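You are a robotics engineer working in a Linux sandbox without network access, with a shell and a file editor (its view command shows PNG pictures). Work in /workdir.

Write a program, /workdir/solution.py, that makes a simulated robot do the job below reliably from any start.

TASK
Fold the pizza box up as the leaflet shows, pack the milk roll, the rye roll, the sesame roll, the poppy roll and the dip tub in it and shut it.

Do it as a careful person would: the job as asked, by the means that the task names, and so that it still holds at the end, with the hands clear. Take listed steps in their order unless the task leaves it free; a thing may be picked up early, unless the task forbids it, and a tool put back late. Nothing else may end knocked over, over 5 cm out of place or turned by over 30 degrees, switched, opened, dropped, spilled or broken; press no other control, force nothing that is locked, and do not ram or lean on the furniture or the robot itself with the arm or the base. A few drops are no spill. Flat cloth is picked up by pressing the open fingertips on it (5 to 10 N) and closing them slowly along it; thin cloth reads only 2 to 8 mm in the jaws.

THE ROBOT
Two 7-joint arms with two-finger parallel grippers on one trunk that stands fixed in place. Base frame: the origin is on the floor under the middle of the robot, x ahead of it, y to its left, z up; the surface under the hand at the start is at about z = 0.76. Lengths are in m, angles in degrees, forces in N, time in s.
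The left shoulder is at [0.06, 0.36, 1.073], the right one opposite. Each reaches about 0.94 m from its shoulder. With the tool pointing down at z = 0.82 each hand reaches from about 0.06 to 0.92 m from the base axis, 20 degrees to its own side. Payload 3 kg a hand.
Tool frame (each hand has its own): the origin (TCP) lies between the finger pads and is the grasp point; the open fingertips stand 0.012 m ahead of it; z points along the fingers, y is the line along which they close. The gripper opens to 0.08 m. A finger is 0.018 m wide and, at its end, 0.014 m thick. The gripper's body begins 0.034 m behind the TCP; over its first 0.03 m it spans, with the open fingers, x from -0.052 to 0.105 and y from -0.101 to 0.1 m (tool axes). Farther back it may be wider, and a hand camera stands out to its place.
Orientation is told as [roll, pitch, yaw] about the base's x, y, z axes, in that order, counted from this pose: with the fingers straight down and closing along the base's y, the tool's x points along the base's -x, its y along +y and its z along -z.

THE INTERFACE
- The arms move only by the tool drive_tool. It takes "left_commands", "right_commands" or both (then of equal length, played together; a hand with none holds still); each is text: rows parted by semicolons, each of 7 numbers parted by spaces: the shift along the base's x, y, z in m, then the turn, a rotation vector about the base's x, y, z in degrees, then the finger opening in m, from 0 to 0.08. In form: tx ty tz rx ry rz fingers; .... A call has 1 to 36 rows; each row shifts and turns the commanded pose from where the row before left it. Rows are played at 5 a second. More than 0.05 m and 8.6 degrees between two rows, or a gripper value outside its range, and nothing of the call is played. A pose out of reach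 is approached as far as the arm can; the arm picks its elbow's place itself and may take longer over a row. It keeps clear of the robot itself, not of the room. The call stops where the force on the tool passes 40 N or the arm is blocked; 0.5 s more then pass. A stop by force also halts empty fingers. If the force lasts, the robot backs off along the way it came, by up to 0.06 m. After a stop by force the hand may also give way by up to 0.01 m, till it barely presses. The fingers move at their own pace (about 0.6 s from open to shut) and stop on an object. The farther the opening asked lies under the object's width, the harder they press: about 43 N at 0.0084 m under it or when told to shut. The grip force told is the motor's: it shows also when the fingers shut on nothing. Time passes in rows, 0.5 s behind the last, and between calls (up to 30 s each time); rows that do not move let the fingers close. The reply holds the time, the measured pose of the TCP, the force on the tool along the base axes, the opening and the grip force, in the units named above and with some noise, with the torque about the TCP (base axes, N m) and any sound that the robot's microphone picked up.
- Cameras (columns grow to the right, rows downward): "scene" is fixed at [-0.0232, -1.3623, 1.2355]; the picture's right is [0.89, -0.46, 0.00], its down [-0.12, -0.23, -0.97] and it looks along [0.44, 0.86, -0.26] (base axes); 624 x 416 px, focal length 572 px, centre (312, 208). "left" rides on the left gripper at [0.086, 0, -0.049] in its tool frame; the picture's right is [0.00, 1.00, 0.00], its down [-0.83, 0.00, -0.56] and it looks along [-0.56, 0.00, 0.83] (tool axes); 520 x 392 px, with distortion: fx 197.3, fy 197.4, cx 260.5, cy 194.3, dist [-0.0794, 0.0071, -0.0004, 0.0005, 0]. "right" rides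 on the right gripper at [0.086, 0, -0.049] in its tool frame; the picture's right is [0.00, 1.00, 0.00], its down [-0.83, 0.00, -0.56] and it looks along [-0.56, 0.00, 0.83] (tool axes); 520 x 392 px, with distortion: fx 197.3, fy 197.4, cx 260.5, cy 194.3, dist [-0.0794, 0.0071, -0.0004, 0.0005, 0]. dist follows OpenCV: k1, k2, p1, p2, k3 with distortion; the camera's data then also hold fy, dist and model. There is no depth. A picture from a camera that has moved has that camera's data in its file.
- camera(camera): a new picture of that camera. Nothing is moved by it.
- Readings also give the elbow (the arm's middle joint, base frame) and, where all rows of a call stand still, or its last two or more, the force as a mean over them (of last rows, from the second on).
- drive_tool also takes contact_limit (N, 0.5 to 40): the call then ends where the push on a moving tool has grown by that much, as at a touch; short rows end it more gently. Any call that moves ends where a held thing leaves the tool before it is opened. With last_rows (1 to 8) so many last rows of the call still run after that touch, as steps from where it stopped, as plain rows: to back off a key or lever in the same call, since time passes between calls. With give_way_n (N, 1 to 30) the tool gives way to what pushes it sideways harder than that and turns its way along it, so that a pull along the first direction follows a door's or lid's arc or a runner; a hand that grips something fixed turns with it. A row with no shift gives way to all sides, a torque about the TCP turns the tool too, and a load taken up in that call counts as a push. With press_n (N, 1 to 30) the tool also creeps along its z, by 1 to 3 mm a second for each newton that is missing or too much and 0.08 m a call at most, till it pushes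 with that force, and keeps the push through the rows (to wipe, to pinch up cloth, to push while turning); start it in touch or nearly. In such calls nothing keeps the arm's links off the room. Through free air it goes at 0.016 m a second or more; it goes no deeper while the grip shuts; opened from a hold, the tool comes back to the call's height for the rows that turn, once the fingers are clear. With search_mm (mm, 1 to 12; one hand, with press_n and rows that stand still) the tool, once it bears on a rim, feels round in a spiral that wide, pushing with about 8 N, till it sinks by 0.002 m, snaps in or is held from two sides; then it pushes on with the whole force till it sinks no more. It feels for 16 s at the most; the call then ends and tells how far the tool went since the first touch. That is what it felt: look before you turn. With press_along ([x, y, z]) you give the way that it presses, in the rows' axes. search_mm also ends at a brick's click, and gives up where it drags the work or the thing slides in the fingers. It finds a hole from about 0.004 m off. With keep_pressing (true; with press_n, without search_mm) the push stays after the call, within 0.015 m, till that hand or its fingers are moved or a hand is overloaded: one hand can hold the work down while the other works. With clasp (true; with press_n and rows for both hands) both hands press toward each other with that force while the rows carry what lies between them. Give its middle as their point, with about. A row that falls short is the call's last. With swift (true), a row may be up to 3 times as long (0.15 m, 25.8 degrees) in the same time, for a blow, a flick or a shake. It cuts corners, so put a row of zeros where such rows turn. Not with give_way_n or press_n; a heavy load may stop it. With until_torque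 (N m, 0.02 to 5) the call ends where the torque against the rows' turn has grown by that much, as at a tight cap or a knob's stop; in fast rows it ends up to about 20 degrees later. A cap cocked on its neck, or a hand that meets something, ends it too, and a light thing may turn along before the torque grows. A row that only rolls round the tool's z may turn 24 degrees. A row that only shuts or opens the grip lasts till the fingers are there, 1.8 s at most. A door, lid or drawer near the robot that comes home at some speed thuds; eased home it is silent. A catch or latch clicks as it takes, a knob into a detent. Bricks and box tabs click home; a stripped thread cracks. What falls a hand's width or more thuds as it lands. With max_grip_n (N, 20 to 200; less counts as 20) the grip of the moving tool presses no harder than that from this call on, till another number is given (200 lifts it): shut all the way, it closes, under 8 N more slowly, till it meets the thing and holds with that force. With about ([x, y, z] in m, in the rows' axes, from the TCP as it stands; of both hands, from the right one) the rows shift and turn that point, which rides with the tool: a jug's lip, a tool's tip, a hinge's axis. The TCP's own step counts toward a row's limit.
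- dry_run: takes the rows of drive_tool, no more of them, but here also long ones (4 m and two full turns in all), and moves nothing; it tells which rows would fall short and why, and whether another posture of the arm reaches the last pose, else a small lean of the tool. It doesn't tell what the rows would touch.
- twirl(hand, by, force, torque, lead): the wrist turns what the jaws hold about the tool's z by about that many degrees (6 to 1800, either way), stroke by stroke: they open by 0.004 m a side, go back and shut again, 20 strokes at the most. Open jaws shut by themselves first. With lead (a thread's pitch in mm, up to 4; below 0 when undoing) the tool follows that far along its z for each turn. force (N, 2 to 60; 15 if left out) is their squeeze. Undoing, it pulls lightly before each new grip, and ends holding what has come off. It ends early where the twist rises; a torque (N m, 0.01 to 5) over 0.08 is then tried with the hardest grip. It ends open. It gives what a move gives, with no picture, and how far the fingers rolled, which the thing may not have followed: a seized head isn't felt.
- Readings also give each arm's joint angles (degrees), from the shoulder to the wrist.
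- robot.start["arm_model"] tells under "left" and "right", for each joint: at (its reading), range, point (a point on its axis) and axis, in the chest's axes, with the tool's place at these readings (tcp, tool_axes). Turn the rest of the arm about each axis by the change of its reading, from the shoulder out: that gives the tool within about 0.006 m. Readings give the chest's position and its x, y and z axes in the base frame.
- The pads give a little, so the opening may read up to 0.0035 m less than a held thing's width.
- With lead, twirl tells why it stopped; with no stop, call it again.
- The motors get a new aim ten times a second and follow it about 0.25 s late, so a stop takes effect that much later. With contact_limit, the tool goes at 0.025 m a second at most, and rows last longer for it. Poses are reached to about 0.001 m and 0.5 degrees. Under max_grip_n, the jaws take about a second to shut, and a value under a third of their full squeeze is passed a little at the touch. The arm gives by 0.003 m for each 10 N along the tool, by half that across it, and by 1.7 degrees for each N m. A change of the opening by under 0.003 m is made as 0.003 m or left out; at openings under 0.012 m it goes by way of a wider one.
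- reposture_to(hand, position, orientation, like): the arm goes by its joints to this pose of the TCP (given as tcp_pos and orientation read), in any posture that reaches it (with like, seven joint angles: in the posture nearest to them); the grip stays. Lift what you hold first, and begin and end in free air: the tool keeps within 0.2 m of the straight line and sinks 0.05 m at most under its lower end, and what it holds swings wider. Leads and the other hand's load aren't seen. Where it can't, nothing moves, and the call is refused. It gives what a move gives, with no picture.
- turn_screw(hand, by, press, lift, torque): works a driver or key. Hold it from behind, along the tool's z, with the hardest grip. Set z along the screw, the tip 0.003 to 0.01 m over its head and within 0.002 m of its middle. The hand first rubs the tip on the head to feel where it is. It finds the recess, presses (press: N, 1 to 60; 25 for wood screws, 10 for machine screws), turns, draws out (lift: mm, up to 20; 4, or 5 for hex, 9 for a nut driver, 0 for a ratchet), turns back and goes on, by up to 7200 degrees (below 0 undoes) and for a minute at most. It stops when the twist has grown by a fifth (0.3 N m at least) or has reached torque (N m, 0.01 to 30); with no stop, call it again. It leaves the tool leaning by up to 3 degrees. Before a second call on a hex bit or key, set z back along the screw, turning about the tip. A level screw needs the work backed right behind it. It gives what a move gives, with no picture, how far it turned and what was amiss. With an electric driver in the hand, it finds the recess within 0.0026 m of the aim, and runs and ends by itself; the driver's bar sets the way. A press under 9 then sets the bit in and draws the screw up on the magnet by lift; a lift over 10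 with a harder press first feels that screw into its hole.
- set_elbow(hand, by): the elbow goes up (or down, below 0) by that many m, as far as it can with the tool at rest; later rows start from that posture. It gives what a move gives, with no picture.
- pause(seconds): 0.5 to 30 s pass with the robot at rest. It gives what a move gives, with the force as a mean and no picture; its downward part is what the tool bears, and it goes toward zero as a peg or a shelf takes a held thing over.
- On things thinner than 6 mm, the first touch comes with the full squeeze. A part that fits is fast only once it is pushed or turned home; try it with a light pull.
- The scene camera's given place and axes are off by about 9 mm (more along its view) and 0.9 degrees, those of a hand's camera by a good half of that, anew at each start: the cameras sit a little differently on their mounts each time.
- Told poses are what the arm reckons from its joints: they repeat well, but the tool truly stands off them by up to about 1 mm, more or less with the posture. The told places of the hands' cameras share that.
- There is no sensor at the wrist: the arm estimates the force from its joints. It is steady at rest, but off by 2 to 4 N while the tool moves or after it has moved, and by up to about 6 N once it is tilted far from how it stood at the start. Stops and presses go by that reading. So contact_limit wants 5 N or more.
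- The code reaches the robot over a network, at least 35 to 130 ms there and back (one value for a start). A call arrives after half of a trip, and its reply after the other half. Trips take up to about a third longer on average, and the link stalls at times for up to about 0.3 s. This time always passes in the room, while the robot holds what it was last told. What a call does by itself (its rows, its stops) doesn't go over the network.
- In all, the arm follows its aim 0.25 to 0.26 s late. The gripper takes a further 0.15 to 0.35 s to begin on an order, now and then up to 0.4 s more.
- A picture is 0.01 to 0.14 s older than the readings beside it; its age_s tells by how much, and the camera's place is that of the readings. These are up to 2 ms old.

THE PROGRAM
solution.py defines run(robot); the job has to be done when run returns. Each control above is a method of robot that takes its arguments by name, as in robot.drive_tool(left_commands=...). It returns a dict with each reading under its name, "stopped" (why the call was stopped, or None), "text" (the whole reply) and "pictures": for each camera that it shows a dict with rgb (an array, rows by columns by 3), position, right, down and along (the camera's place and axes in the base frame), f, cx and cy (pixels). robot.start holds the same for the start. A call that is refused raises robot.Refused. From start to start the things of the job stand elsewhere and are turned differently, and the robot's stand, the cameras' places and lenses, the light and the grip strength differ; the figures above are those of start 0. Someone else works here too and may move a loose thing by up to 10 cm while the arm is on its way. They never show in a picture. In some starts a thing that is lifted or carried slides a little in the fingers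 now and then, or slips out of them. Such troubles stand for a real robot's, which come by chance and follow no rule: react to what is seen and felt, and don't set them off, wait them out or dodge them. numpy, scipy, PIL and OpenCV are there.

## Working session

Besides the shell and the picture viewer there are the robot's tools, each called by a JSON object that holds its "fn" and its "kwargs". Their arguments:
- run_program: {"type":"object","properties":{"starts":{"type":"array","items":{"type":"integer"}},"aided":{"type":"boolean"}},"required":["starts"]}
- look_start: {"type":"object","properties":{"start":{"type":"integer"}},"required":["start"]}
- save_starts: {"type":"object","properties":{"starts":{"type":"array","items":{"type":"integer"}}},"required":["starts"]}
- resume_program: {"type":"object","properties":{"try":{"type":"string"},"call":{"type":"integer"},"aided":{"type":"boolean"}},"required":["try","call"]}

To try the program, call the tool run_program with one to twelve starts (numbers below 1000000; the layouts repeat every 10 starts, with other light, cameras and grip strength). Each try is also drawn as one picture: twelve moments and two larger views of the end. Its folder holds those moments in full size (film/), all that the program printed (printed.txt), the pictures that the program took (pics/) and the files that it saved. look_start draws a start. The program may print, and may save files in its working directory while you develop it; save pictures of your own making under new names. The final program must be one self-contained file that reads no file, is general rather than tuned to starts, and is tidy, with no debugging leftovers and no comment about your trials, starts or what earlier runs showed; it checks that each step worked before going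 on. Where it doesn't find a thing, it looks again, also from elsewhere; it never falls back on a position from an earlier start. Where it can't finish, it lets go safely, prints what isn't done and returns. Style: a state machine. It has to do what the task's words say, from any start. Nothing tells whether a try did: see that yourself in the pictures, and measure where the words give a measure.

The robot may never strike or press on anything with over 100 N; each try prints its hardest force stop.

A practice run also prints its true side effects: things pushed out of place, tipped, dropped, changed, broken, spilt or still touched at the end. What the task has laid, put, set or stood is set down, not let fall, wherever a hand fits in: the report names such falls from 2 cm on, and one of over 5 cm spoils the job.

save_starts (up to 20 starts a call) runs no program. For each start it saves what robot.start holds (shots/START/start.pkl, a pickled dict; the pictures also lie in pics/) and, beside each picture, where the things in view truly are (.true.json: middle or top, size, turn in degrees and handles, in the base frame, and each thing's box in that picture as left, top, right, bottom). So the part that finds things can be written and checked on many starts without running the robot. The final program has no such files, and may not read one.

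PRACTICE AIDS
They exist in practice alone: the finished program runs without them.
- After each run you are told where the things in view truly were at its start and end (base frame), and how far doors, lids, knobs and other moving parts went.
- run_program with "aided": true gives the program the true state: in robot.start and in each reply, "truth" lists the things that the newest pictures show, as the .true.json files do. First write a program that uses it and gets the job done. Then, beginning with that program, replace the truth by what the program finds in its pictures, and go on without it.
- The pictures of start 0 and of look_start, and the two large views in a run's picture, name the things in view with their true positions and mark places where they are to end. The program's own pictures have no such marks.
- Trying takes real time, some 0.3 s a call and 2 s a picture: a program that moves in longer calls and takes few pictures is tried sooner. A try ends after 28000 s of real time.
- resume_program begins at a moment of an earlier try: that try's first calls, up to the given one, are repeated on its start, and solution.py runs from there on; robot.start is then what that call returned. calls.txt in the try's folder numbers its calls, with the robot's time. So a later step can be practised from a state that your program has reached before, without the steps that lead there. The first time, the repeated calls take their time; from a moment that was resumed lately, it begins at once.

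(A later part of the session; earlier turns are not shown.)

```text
truly, at the end (base frame, m): pizza box wall top middle [0.515, -0.053, 0.815], turned to 87.5 degrees (shut 90.0, open 0.0); pizza box lid middle [0.514, -0.154, 0.813], turned to 93.2 degrees (shut 90.0, open 0.0); pizza box lid flap middle [0.515, -0.062, 0.79], turned to 86.6 degrees (shut 90.0, open 0.0); pizza box inner wall middle [0.515, -0.057, 0.789], turned to 91.7 degrees (shut 90.0, open 0.0); pizza box front wall middle [0.515, -0.05, 0.788], turned to 89.5 degrees (shut 90.0, open 0.0); pizza box right lid wing middle [0.428, -0.151, 0.792], turned to 92.1 degrees (shut 90.0, open 0.0); pizza box left lid wing middle [0.601, -0.151, 0.792], turned to 92.1 degrees (shut 90.0, open 0.0); pizza box right side middle [0.423, -0.147, 0.788], turned to 89.6 degrees (shut 90.0, open 0.0); pizza box left side middle [0.606, -0.147, 0.788], turned to 89.9 degrees (shut 90.0, open 0.0); pizza box back wall middle [0.514, -0.245, 0.788], turned to 87.7 degrees (shut 90.0, open 0.0); bread board middle [0.525, 0.078, 0.764], turned -80.0 degrees; pizza box leaflet middle [0.829, 0.158, 0.893], turned -79.0 degrees
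truly, parts that move: pizza box back wall turns from 90 (shut) to 0 (open) degrees: -0 at the start, -0.1 to 90.5 on the way, 87.7 at the end; pizza box right back ear turns from 90 (shut) to 0 (open) degrees: 0 at the start, -59.6 to 163.1 on the way, 89.5 at the end; pizza box right side turns from 90 (shut) to 0 (open) degrees: 0 at the start, 0 to 155.2 on the way, 89.6 at the end; pizza box left back ear turns from 90 (shut) to 0 (open) degrees: 0 at the start, -55.4 to 162 on the way, 89.5 at the end; pizza box left side turns from 90 (shut) to 0 (open) degrees: 0 at the start, -0.1 to 156.6 on the way, 89.9 at the end; pizza box lid turns from 90 (shut) to 0 (open) degrees: 0 at the start, -2.5 to 93.2 on the way, 93.2 at the end; pizza box right lid wing turns from 90 (shut) to 0 (open) degrees: 0 at the start, 0 to 172 on the way, 92.1 at the end; pizza box front wall turns from 90 (shut) to 0 (open) degrees: -0 at the start, -0.3 to 90.5 on the way, 89.5 at the end

start 3094: the program ran to its end; ended at 812 s after 370 calls; force stops 3, the hardest at 42 N; side effects: none; picture: runs/115_start3094/film.png
truly, at the start (base frame, m): pizza box middle [0.563, -0.32, 0.761], turned -164.0 degrees; milk roll middle [0.487, 0.072, 0.782], turned -90.0 degrees; pizza box inside top [0.564, -0.322, 0.763], turned -164.0 degrees; rye roll middle [0.487, -0.012, 0.781], turned -65.0 degrees; sesame roll middle [0.573, 0.072, 0.781], turned -40.0 degrees; poppy roll middle [0.573, -0.012, 0.781], turned -15.0 degrees; dip tub middle [0.666, -0.011, 0.773], turned -77.0 degrees; bread board middle [0.53, 0.03, 0.764], turned -90.0 degrees; pizza box right side middle [0.449, -0.352, 0.761], turned to 0.0 degrees (shut 90.0, open 0.0); pizza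 box right back ear middle [0.483, -0.47, 0.761], turned to 0.0 degrees (shut 90.0, open 0.0); pizza box back wall middle [0.596, -0.439, 0.761], turned to -0.0 degrees (shut 90.0, open 0.0); pizza box right front ear middle [0.417, -0.234, 0.761], turned to -0.0 degrees (shut 90.0, open 0.0); pizza box inner wall middle [0.514, -0.144, 0.761], turned to 0.0 degrees (shut 90.0, open 0.0); pizza box front wall middle [0.53, -0.201, 0.761], turned to -0.0 degrees (shut 90.0, open 0.0); pizza box wall top middle [0.522, -0.172, 0.761], turned to -0.0 degrees (shut 90.0, open 0.0); pizza box left side middle [0.677, -0.288, 0.761], turned to 0.0 degrees (shut 90.0, open 0.0)
truly, at the end (base frame, m): pizza box middle [0.62, -0.271, 0.853], turned 4.0 degrees; milk roll middle [0.489, 0.078, 0.782], turned -90.0 degrees; pizza box inside top [0.618, -0.27, 0.853], turned 4.0 degrees; rye roll middle [0.497, 0.008, 0.781], turned -60.0 degrees; sesame roll middle [0.575, 0.077, 0.781], turned -41.0 degrees; poppy roll middle [0.574, -0.005, 0.781], turned -15.0 degrees; dip tub middle [0.666, -0.011, 0.773], turned -77.0 degrees; pizza box right lid wing middle [0.51, -0.072, 0.944], turned to 95.6 degrees (shut 90.0, open 0.0); pizza box lid middle [0.523, -0.062, 0.858], turned to -0.5 degrees (shut 90.0, open 0.0); pizza box right front ear middle [0.605, -0.366, 0.916], turned to 89.6 degrees (shut 90.0, open 0.0); pizza box right side middle [0.599, -0.273, 0.945], turned to 91.4 degrees (shut 90.0, open 0.0); pizza box wall top middle [0.574, -0.369, 0.856], turned to 87.9 degrees (shut 90.0, open 0.0); pizza box lid flap middle [0.445, 0.015, 0.863], turned to 38.3 degrees (shut 90.0, open 0.0); pizza box inner wall middle [0.599, -0.363, 0.855], turned to 91.3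 degrees (shut 90.0, open 0.0); pizza box front wall middle [0.6, -0.37, 0.855], turned to 89.5 degrees (shut 90.0, open 0.0); pizza box right back ear middle [0.591, -0.179, 0.916], turned to 87.9 degrees (shut 90.0, open 0.0)
truly, parts that move: pizza box right side turns from 90 (shut) to 0 (open) degrees: 0 at the start, 0 to 155.4 on the way, 91.4 at the end; pizza box right back ear turns from 90 (shut) to 0 (open) degrees: 0 at the start, -60.2 to 161.7 on the way, 87.9 at the end; pizza box back wall turns from 90 (shut) to 0 (open) degrees: -0 at the start, -2 to 27.5 on the way, 27.5 at the end; pizza box right front ear turns from 90 (shut) to 0 (open) degrees: -0 at the start, -52.6 to 162.7 on the way, 89.6 at the end; pizza box inner wall turns from 90 (shut) to 0 (open) degrees: 0 at the start, 0 to 112.1 on the way, 91.3 at the end; pizza box front wall turns from 90 (shut) to 0 (open) degrees: -0 at the start, -0.1 to 90.5 on the way, 89.5 at the end; pizza box wall top turns from 90 (shut) to 0 (open) degrees: -0 at the start, -0 to 97.1 on the way, 87.9 at the end; pizza box left side turns from 90 (shut) to 0 (open) degrees: 0 at the start, -0.1 to 156.4 on the way, 90.1 at the end
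   ! 244 square_wings stopped in row 11 (right hand): the force on the tool passed its limit at 42 N (the readin
square_wings: stopped in row 11 (right hand): the force on the tool passed its limit at 42 N (the readings are from after the stop)
   ! 289 square_wings stopped in row 10 (right hand): the force on the tool passed its limit at 41 N (the readin
square_wings: stopped in row 10 (right hand): the force on the tool passed its limit at 41 N (the readings are from after the stop)
   ! 334 square_wings stopped in row 10 (left hand): the force on the tool passed its limit at 40 N (the reading
square_wings: stopped in row 10 (left hand): the force on the tool passed its limit at 40 N (the readings are from after the stop)
turn_back: the box does not look as it should
turn_back: the box does not look as it should
turn_back: the box does not look as it should
turn_back: the box does not look as it should
turn_back: the box does not look as it should
turn_back: the box does not look as it should
Not done: folding the box, packing the milk roll, packing the rye roll, packing the sesame roll, packing the poppy roll, packing the dip tub, shutting the box

start 3067: the program ran to its end; ended at 879 s after 471 calls; force stops 0; side effects: none; picture: runs/115_start3067/film.png
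truly, at the start (base frame, m): pizza box middle [0.586, -0.151, 0.761], turned -171.0 degrees; milk roll middle [0.487, 0.222, 0.782], turned -90.0 degrees; pizza box inside top [0.587, -0.153, 0.763], turned -171.0 degrees; rye roll middle [0.487, 0.138, 0.781], turned -65.0 degrees; sesame roll middle [0.573, 0.222, 0.781], turned -40.0 degrees; poppy roll middle [0.573, 0.138, 0.781], turned -15.0 degrees; dip tub middle [0.667, 0.129, 0.773], turned -85.0 degrees; pizza box leaflet middle [0.819, 0.258, 0.893], turned -80.0 degrees; bread board middle [0.53, 0.18, 0.764], turned -90.0 degrees; pizza box back wall middle [0.606, -0.273, 0.761], turned to -0.0 degrees (shut 90.0, open 0.0); pizza box right side middle [0.47, -0.17, 0.761], turned to 0.0 degrees (shut 90.0, open 0.0); pizza box right back ear middle [0.49, -0.291, 0.761], turned to 0.0 degrees (shut 90.0, open 0.0); pizza box left side middle [0.703, -0.132, 0.761], turned to 0.0 degrees (shut 90.0, open 0.0); pizza box front wall middle [0.566, -0.029, 0.761], turned to -0.0 degrees (shut 90.0, open 0.0); pizza box left back ear middle [0.723, -0.253, 0.761], turned to 0.0 degrees (shut 90.0, open 0.0); pizza box right front ear middle [0.45, -0.05, 0.761], turned to -0.0 degrees (shut 90.0, open 0.0)
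truly, at the end (base frame, m): pizza box wall top middle [0.515, -0.012, 0.815], turned to 87.1 degrees (shut 90.0, open 0.0); pizza box lid middle [0.515, -0.112, 0.813], turned to 93.1 degrees (shut 90.0, open 0.0); pizza box lid flap middle [0.515, -0.02, 0.79], turned to 86.7 degrees (shut 90.0, open 0.0); pizza box inner wall middle [0.515, -0.015, 0.789], turned to 92.1 degrees (shut 90.0, open 0.0); pizza box front wall middle [0.515, -0.008, 0.788], turned to 89.5 degrees (shut 90.0, open 0.0); pizza box right lid wing middle [0.429, -0.108, 0.792], turned to 92.0 degrees (shut 90.0, open 0.0); pizza box right side middle [0.423, -0.104, 0.788], turned to 89.8 degrees (shut 90.0, open 0.0); pizza box left lid wing middle [0.601, -0.11, 0.792], turned to 92.0 degrees (shut 90.0, open 0.0); pizza box left side middle [0.606, -0.106, 0.788], turned to 90.3 degrees (shut 90.0, open 0.0); pizza box back wall middle [0.514, -0.203, 0.788], turned to 87.7 degrees (shut 90.0, open 0.0); bread board middle [0.53, 0.18, 0.764], turned -90.0 degrees
truly, parts that move: pizza box back wall turns from 90 (shut) to 0 (open) degrees: -0 at the start, -1.9 to 90.5 on the way, 87.7 at the end; pizza box right side turns from 90 (shut) to 0 (open) degrees: 0 at the start, 0 to 155.2 on the way, 89.8 at the end; pizza box right back ear turns from 90 (shut) to 0 (open) degrees: 0 at the start, -59.5 to 161.9 on the way, 89.5 at the end; pizza box left side turns from 90 (shut) to 0 (open) degrees: 0 at the start, -0.1 to 156.6 on the way, 90.3 at the end; pizza box front wall turns from 90 (shut) to 0 (open) degrees: -0 at the start, -0.4 to 90.5 on the way, 89.5 at the end; pizza box left back ear turns from 90 (shut) to 0 (open) degrees: 0 at the start, -55.3 to 161.8 on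 the way, 89.5 at the end; pizza box right front ear turns from 90 (shut) to 0 (open) degrees: -0 at the start, -52.7 to 163.4 on the way, 89.6 at the end; pizza box inner wall turns from 90 (shut) to 0 (open) degrees: -0 at the start, -0 to 110.3 on the way, 92.1 at the end
   ! 412 stow stopped in row 9 (left hand): the held thing left the tool; the commanded pose is now the 
   moved dip tub [ 83. 137.] 0.0 hand z 0.125

start 3084: the program ran to its end; ended at 820 s after 439 calls; force stops 0; side effects: none; picture: runs/115_start3084/film.png
truly, at the start (base frame, m): pizza box middle [0.563, -0.32, 0.761], turned -164.0 degrees; milk roll middle [0.487, 0.072, 0.782], turned -90.0 degrees; pizza box inside top [0.564, -0.322, 0.763], turned -164.0 degrees; rye roll middle [0.487, -0.012, 0.781], turned -65.0 degrees; sesame roll middle [0.573, 0.072, 0.781], turned -40.0 degrees; poppy roll middle [0.573, -0.012, 0.781], turned -15.0 degrees; dip tub middle [0.666, -0.011, 0.773], turned -77.0 degrees; pizza box leaflet middle [0.83, 0.11, 0.893], turned -75.0 degrees; pizza box right side middle [0.449, -0.352, 0.761], turned to 0.0 degrees (shut 90.0, open 0.0); pizza box right back ear middle [0.483, -0.47, 0.761], turned to 0.0 degrees (shut 90.0, open 0.0); pizza box back wall middle [0.596, -0.439, 0.761], turned to -0.0 degrees (shut 90.0, open 0.0); pizza box right front ear middle [0.417, -0.234, 0.761], turned to -0.0 degrees (shut 90.0, open 0.0); pizza box front wall middle [0.53, -0.201, 0.761], turned to -0.0 degrees (shut 90.0, open 0.0); pizza box wall top middle [0.522, -0.172, 0.761], turned to -0.0 degrees (shut 90.0, open 0.0); pizza box left side middle [0.677, -0.288, 0.761], turned to 0.0 degrees (shut 90.0, open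 0.0); bread board middle [0.53, 0.03, 0.764], turned -90.0 degrees
truly, at the end (base frame, m): pizza box wall top middle [0.517, -0.088, 0.815], turned to 86.8 degrees (shut 90.0, open 0.0); pizza box lid middle [0.517, -0.189, 0.813], turned to 93.3 degrees (shut 90.0, open 0.0); pizza box lid flap middle [0.517, -0.097, 0.789], turned to 86.5 degrees (shut 90.0, open 0.0); pizza box inner wall middle [0.517, -0.092, 0.789], turned to 92.4 degrees (shut 90.0, open 0.0); pizza box front wall middle [0.517, -0.085, 0.788], turned to 89.5 degrees (shut 90.0, open 0.0); pizza box right side middle [0.426, -0.182, 0.788], turned to 89.9 degrees (shut 90.0, open 0.0); pizza box left lid wing middle [0.603, -0.185, 0.792], turned to 94.6 degrees (shut 90.0, open 0.0); pizza box left side middle [0.609, -0.181, 0.788], turned to 89.7 degrees (shut 90.0, open 0.0); pizza box back wall middle [0.518, -0.28, 0.788], turned to 87.7 degrees (shut 90.0, open 0.0); bread board middle [0.53, 0.03, 0.764], turned -90.0 degrees; pizza box leaflet middle [0.83, 0.11, 0.893], turned -75.0 degrees
truly, parts that move: pizza box right side turns from 90 (shut) to 0 (open) degrees: 0 at the start, 0 to 155.3 on the way, 89.9 at the end; pizza box right back ear turns from 90 (shut) to 0 (open) degrees: 0 at the start, -59.9 to 161.2 on the way, 89.5 at the end; pizza box back wall turns from 90 (shut) to 0 (open) degrees: -0 at the start, -0.1 to 90.5 on the way, 87.7 at the end; pizza box right front ear turns from 90 (shut) to 0 (open) degrees: -0 at the start, -52.7 to 162.4 on the way, 89.6 at the end; pizza box front wall turns from 90 (shut) to 0 (open) degrees: -0 at the start, -0.4 to 90.5 on the way, 89.5 at the end; pizza box wall top turns from 90 (shut) to 0 (open) degrees: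 -0 at the start, -0 to 97.7 on the way, 86.8 at the end; pizza box left side turns from 90 (shut) to 0 (open) degrees: 0 at the start, -0.1 to 156.7 on the way, 89.7 at the end; pizza box inner wall turns from 90 (shut) to 0 (open) degrees: 0 at the start, 0 to 109.5 on the way, 92.4 at the end

start 3015: the program ran to its end; ended at 807 s after 430 calls; force stops 0; side effects: none; picture: runs/115_start3015/film.png
truly, at the start (base frame, m): pizza box middle [0.717, -0.247, 0.761], turned -176.0 degrees; milk roll middle [0.582, 0.175, 0.782], turned -87.0 degrees; pizza box inside top [0.717, -0.249, 0.763], turned -176.0 degrees; rye roll middle [0.587, 0.091, 0.781], turned -62.0 degrees; sesame roll middle [0.668, 0.18, 0.781], turned -37.0 degrees; poppy roll middle [0.672, 0.096, 0.781], turned -12.0 degrees; dip tub middle [0.775, 0.09, 0.773], turned -90.0 degrees; bread board middle [0.627, 0.136, 0.764], turned -87.0 degrees; pizza box right side middle [0.599, -0.256, 0.761], turned to 0.0 degrees (shut 90.0, open 0.0); pizza box right front ear middle [0.59, -0.134, 0.761], turned to -0.0 degrees (shut 90.0, open 0.0); pizza box right back ear middle [0.608, -0.378, 0.761], turned to 0.0 degrees (shut 90.0, open 0.0); pizza box front wall middle [0.707, -0.124, 0.761], turned to -0.0 degrees (shut 90.0, open 0.0); pizza box back wall middle [0.726, -0.37, 0.761], turned to -0.0 degrees (shut 90.0, open 0.0); pizza box wall top middle [0.705, -0.094, 0.761], turned to -0.0 degrees (shut 90.0, open 0.0); pizza box inner wall middle [0.703, -0.065, 0.761], turned to -0.0 degrees (shut 90.0, open 0.0); pizza box right lid wing middle [0.627, -0.499, 0.761], turned to 0.0 degrees (shut 90.0, open 0.0)
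truly, at the end (base frame, m): pizza box wall top middle [0.617, -0.011, 0.815], turned to 87.4 degrees (shut 90.0, open 0.0); pizza box lid middle [0.616, -0.112, 0.814], turned to 92.9 degrees (shut 90.0, open 0.0); pizza box lid flap middle [0.617, -0.019, 0.791], turned to 86.9 degrees (shut 90.0, open 0.0); pizza box inner wall middle [0.617, -0.015, 0.789], turned to 91.8 degrees (shut 90.0, open 0.0); pizza box front wall middle [0.617, -0.008, 0.788], turned to 89.5 degrees (shut 90.0, open 0.0); pizza box right lid wing middle [0.532, -0.107, 0.793], turned to 99.3 degrees (shut 90.0, open 0.0); pizza box right side middle [0.524, -0.104, 0.788], turned to 89.8 degrees (shut 90.0, open 0.0); pizza box left side middle [0.707, -0.106, 0.788], turned to 89.9 degrees (shut 90.0, open 0.0); pizza box back wall middle [0.615, -0.202, 0.788], turned to 87.7 degrees (shut 90.0, open 0.0); bread board middle [0.627, 0.136, 0.764], turned -87.0 degrees; pizza box leaflet middle [0.93, 0.21, 0.893], turned -75.0 degrees
truly, parts that move: pizza box right side turns from 90 (shut) to 0 (open) degrees: 0 at the start, 0 to 155.6 on the way, 89.8 at the end; pizza box right front ear turns from 90 (shut) to 0 (open) degrees: -0 at the start, -52.7 to 162.3 on the way, 89.6 at the end; pizza box right back ear turns from 90 (shut) to 0 (open) degrees: 0 at the start, -60.8 to 162 on the way, 89.5 at the end; pizza box front wall turns from 90 (shut) to 0 (open) degrees: -0 at the start, -0.1 to 90.5 on the way, 89.5 at the end; pizza box back wall turns from 90 (shut) to 0 (open) degrees: -0 at the start, -0.1 to 90.5 on the way, 87.7 at the end; pizza box wall top turns from 90 (shut) to 0 (open) degrees: -0 at the start, -0 to 97.8 on the way, 87.4 at the end; pizza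 box inner wall turns from 90 (shut) to 0 (open) degrees: -0 at the start, -0 to 108.8 on the way, 91.8 at the end; pizza box right lid wing turns from 90 (shut) to 0 (open) degrees: 0 at the start, 0 to 172 on the way, 99.3 at the end
   moved milk roll [ 26. -16.] 0.008 hand z 0.05
   moved milk roll [ 26. -16.] 0.008 hand z 0.09

start 3088: the program ran to its end; ended at 840 s after 428 calls; force stops 0; side effects: none; picture: runs/115_start3088/film.png
truly, at the start (base frame, m): pizza box middle [0.614, -0.148, 0.761], turned -175.0 degrees; milk roll middle [0.479, 0.215, 0.782], turned -83.0 degrees; pizza box inside top [0.614, -0.15, 0.763], turned -175.0 degrees; rye roll middle [0.49, 0.132, 0.781], turned -58.0 degrees; sesame roll middle [0.564, 0.226, 0.781], turned -33.0 degrees; poppy roll middle [0.575, 0.143, 0.781], turned -8.0 degrees; dip tub middle [0.668, 0.147, 0.773], turned -91.0 degrees; bread board middle [0.527, 0.179, 0.764], turned -83.0 degrees; pizza box leaflet middle [0.83, 0.26, 0.893], turned -75.0 degrees; pizza box back wall middle [0.624, -0.271, 0.761], turned to -0.0 degrees (shut 90.0, open 0.0); pizza box right back ear middle [0.506, -0.28, 0.761], turned to 0.0 degrees (shut 90.0, open 0.0); pizza box right side middle [0.496, -0.158, 0.761], turned to 0.0 degrees (shut 90.0, open 0.0); pizza box left back ear middle [0.741, -0.261, 0.761], turned to 0.0 degrees (shut 90.0, open 0.0); pizza box left side middle [0.731, -0.139, 0.761], turned to 0.0 degrees (shut 90.0, open 0.0); pizza box lid middle [0.633, -0.389, 0.761], turned to 0.0 degrees (shut 90.0, open 0.0); pizza box front wall middle [0.603, -0.025, 0.761], turned to -0.0 degrees (shut 90.0, open 0.0)
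truly, at the end (base frame, m): pizza box middle [0.517, -0.106, 0.761], turned 180.0 degrees; pizza box wall top middle [0.518, -0.013, 0.815], turned to 88.5 degrees (shut 90.0, open 0.0); pizza box lid middle [0.517, -0.113, 0.813], turned to 93.0 degrees (shut 90.0, open 0.0); pizza box lid flap middle [0.518, -0.021, 0.79], turned to 86.7 degrees (shut 90.0, open 0.0); pizza box inner wall middle [0.518, -0.016, 0.789], turned to 90.7 degrees (shut 90.0, open 0.0); pizza box front wall middle [0.518, -0.009, 0.788], turned to 89.5 degrees (shut 90.0, open 0.0); pizza box right side middle [0.426, -0.106, 0.788], turned to 89.6 degrees (shut 90.0, open 0.0); pizza box left lid wing middle [0.604, -0.11, 0.792], turned to 91.7 degrees (shut 90.0, open 0.0); pizza box left side middle [0.609, -0.107, 0.788], turned to 90.2 degrees (shut 90.0, open 0.0); pizza box back wall middle [0.517, -0.204, 0.788], turned to 87.7 degrees (shut 90.0, open 0.0); bread board middle [0.527, 0.179, 0.764], turned -83.0 degrees
truly, parts that move: pizza box back wall turns from 90 (shut) to 0 (open) degrees: -0 at the start, -0.1 to 90.5 on the way, 87.7 at the end; pizza box right back ear turns from 90 (shut) to 0 (open) degrees: 0 at the start, -59.6 to 162 on the way, 89.5 at the end; pizza box right side turns from 90 (shut) to 0 (open) degrees: 0 at the start, 0 to 155.3 on the way, 89.6 at the end; pizza box left back ear turns from 90 (shut) to 0 (open) degrees: 0 at the start, -54.6 to 161.8 on the way, 89.5 at the end; pizza box left side turns from 90 (shut) to 0 (open) degrees: 0 at the start, -0.1 to 156.4 on the way, 90.2 at the end; pizza box lid turns from 90 (shut) to 0 (open) degrees: 0 at the start, -2.8 to 93 on the way, 93 at the end; pizza box front wall turns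 from 90 (shut) to 0 (open) degrees: -0 at the start, -0.1 to 90.5 on the way, 89.5 at the end; pizza box right lid wing turns from 90 (shut) to 0 (open) degrees: 0 at the start, -0.1 to 172 on the way, 93 at the end
```

```bash
cd /workdir; ls; ls runs | tail -20; wc -l fin/*
```

```text
cat.py
dev
fin
mk.py
mk.sh
pics
runs
shots
show.sh
solution.py
start0
tmp
105_start2022
106_start2022
106_start2025
106_start2026
106_start2028
107_start2026
108_start2026
109_start2026
115_start2028
115_start3015
115_start3036
115_start3053
115_start3054
115_start3060
115_start3064
115_start3067
115_start3084
115_start3088
115_start3090
115_start3094
  119 fin/a_geom.py
  114 fin/b_box.py
  356 fin/c_see.py
  149 fin/d_arms.py
  466 fin/e_job.py
  184 fin/f_lid.py
  106 fin/g_pack.py
   82 fin/h_shut.py
 1576 total
```

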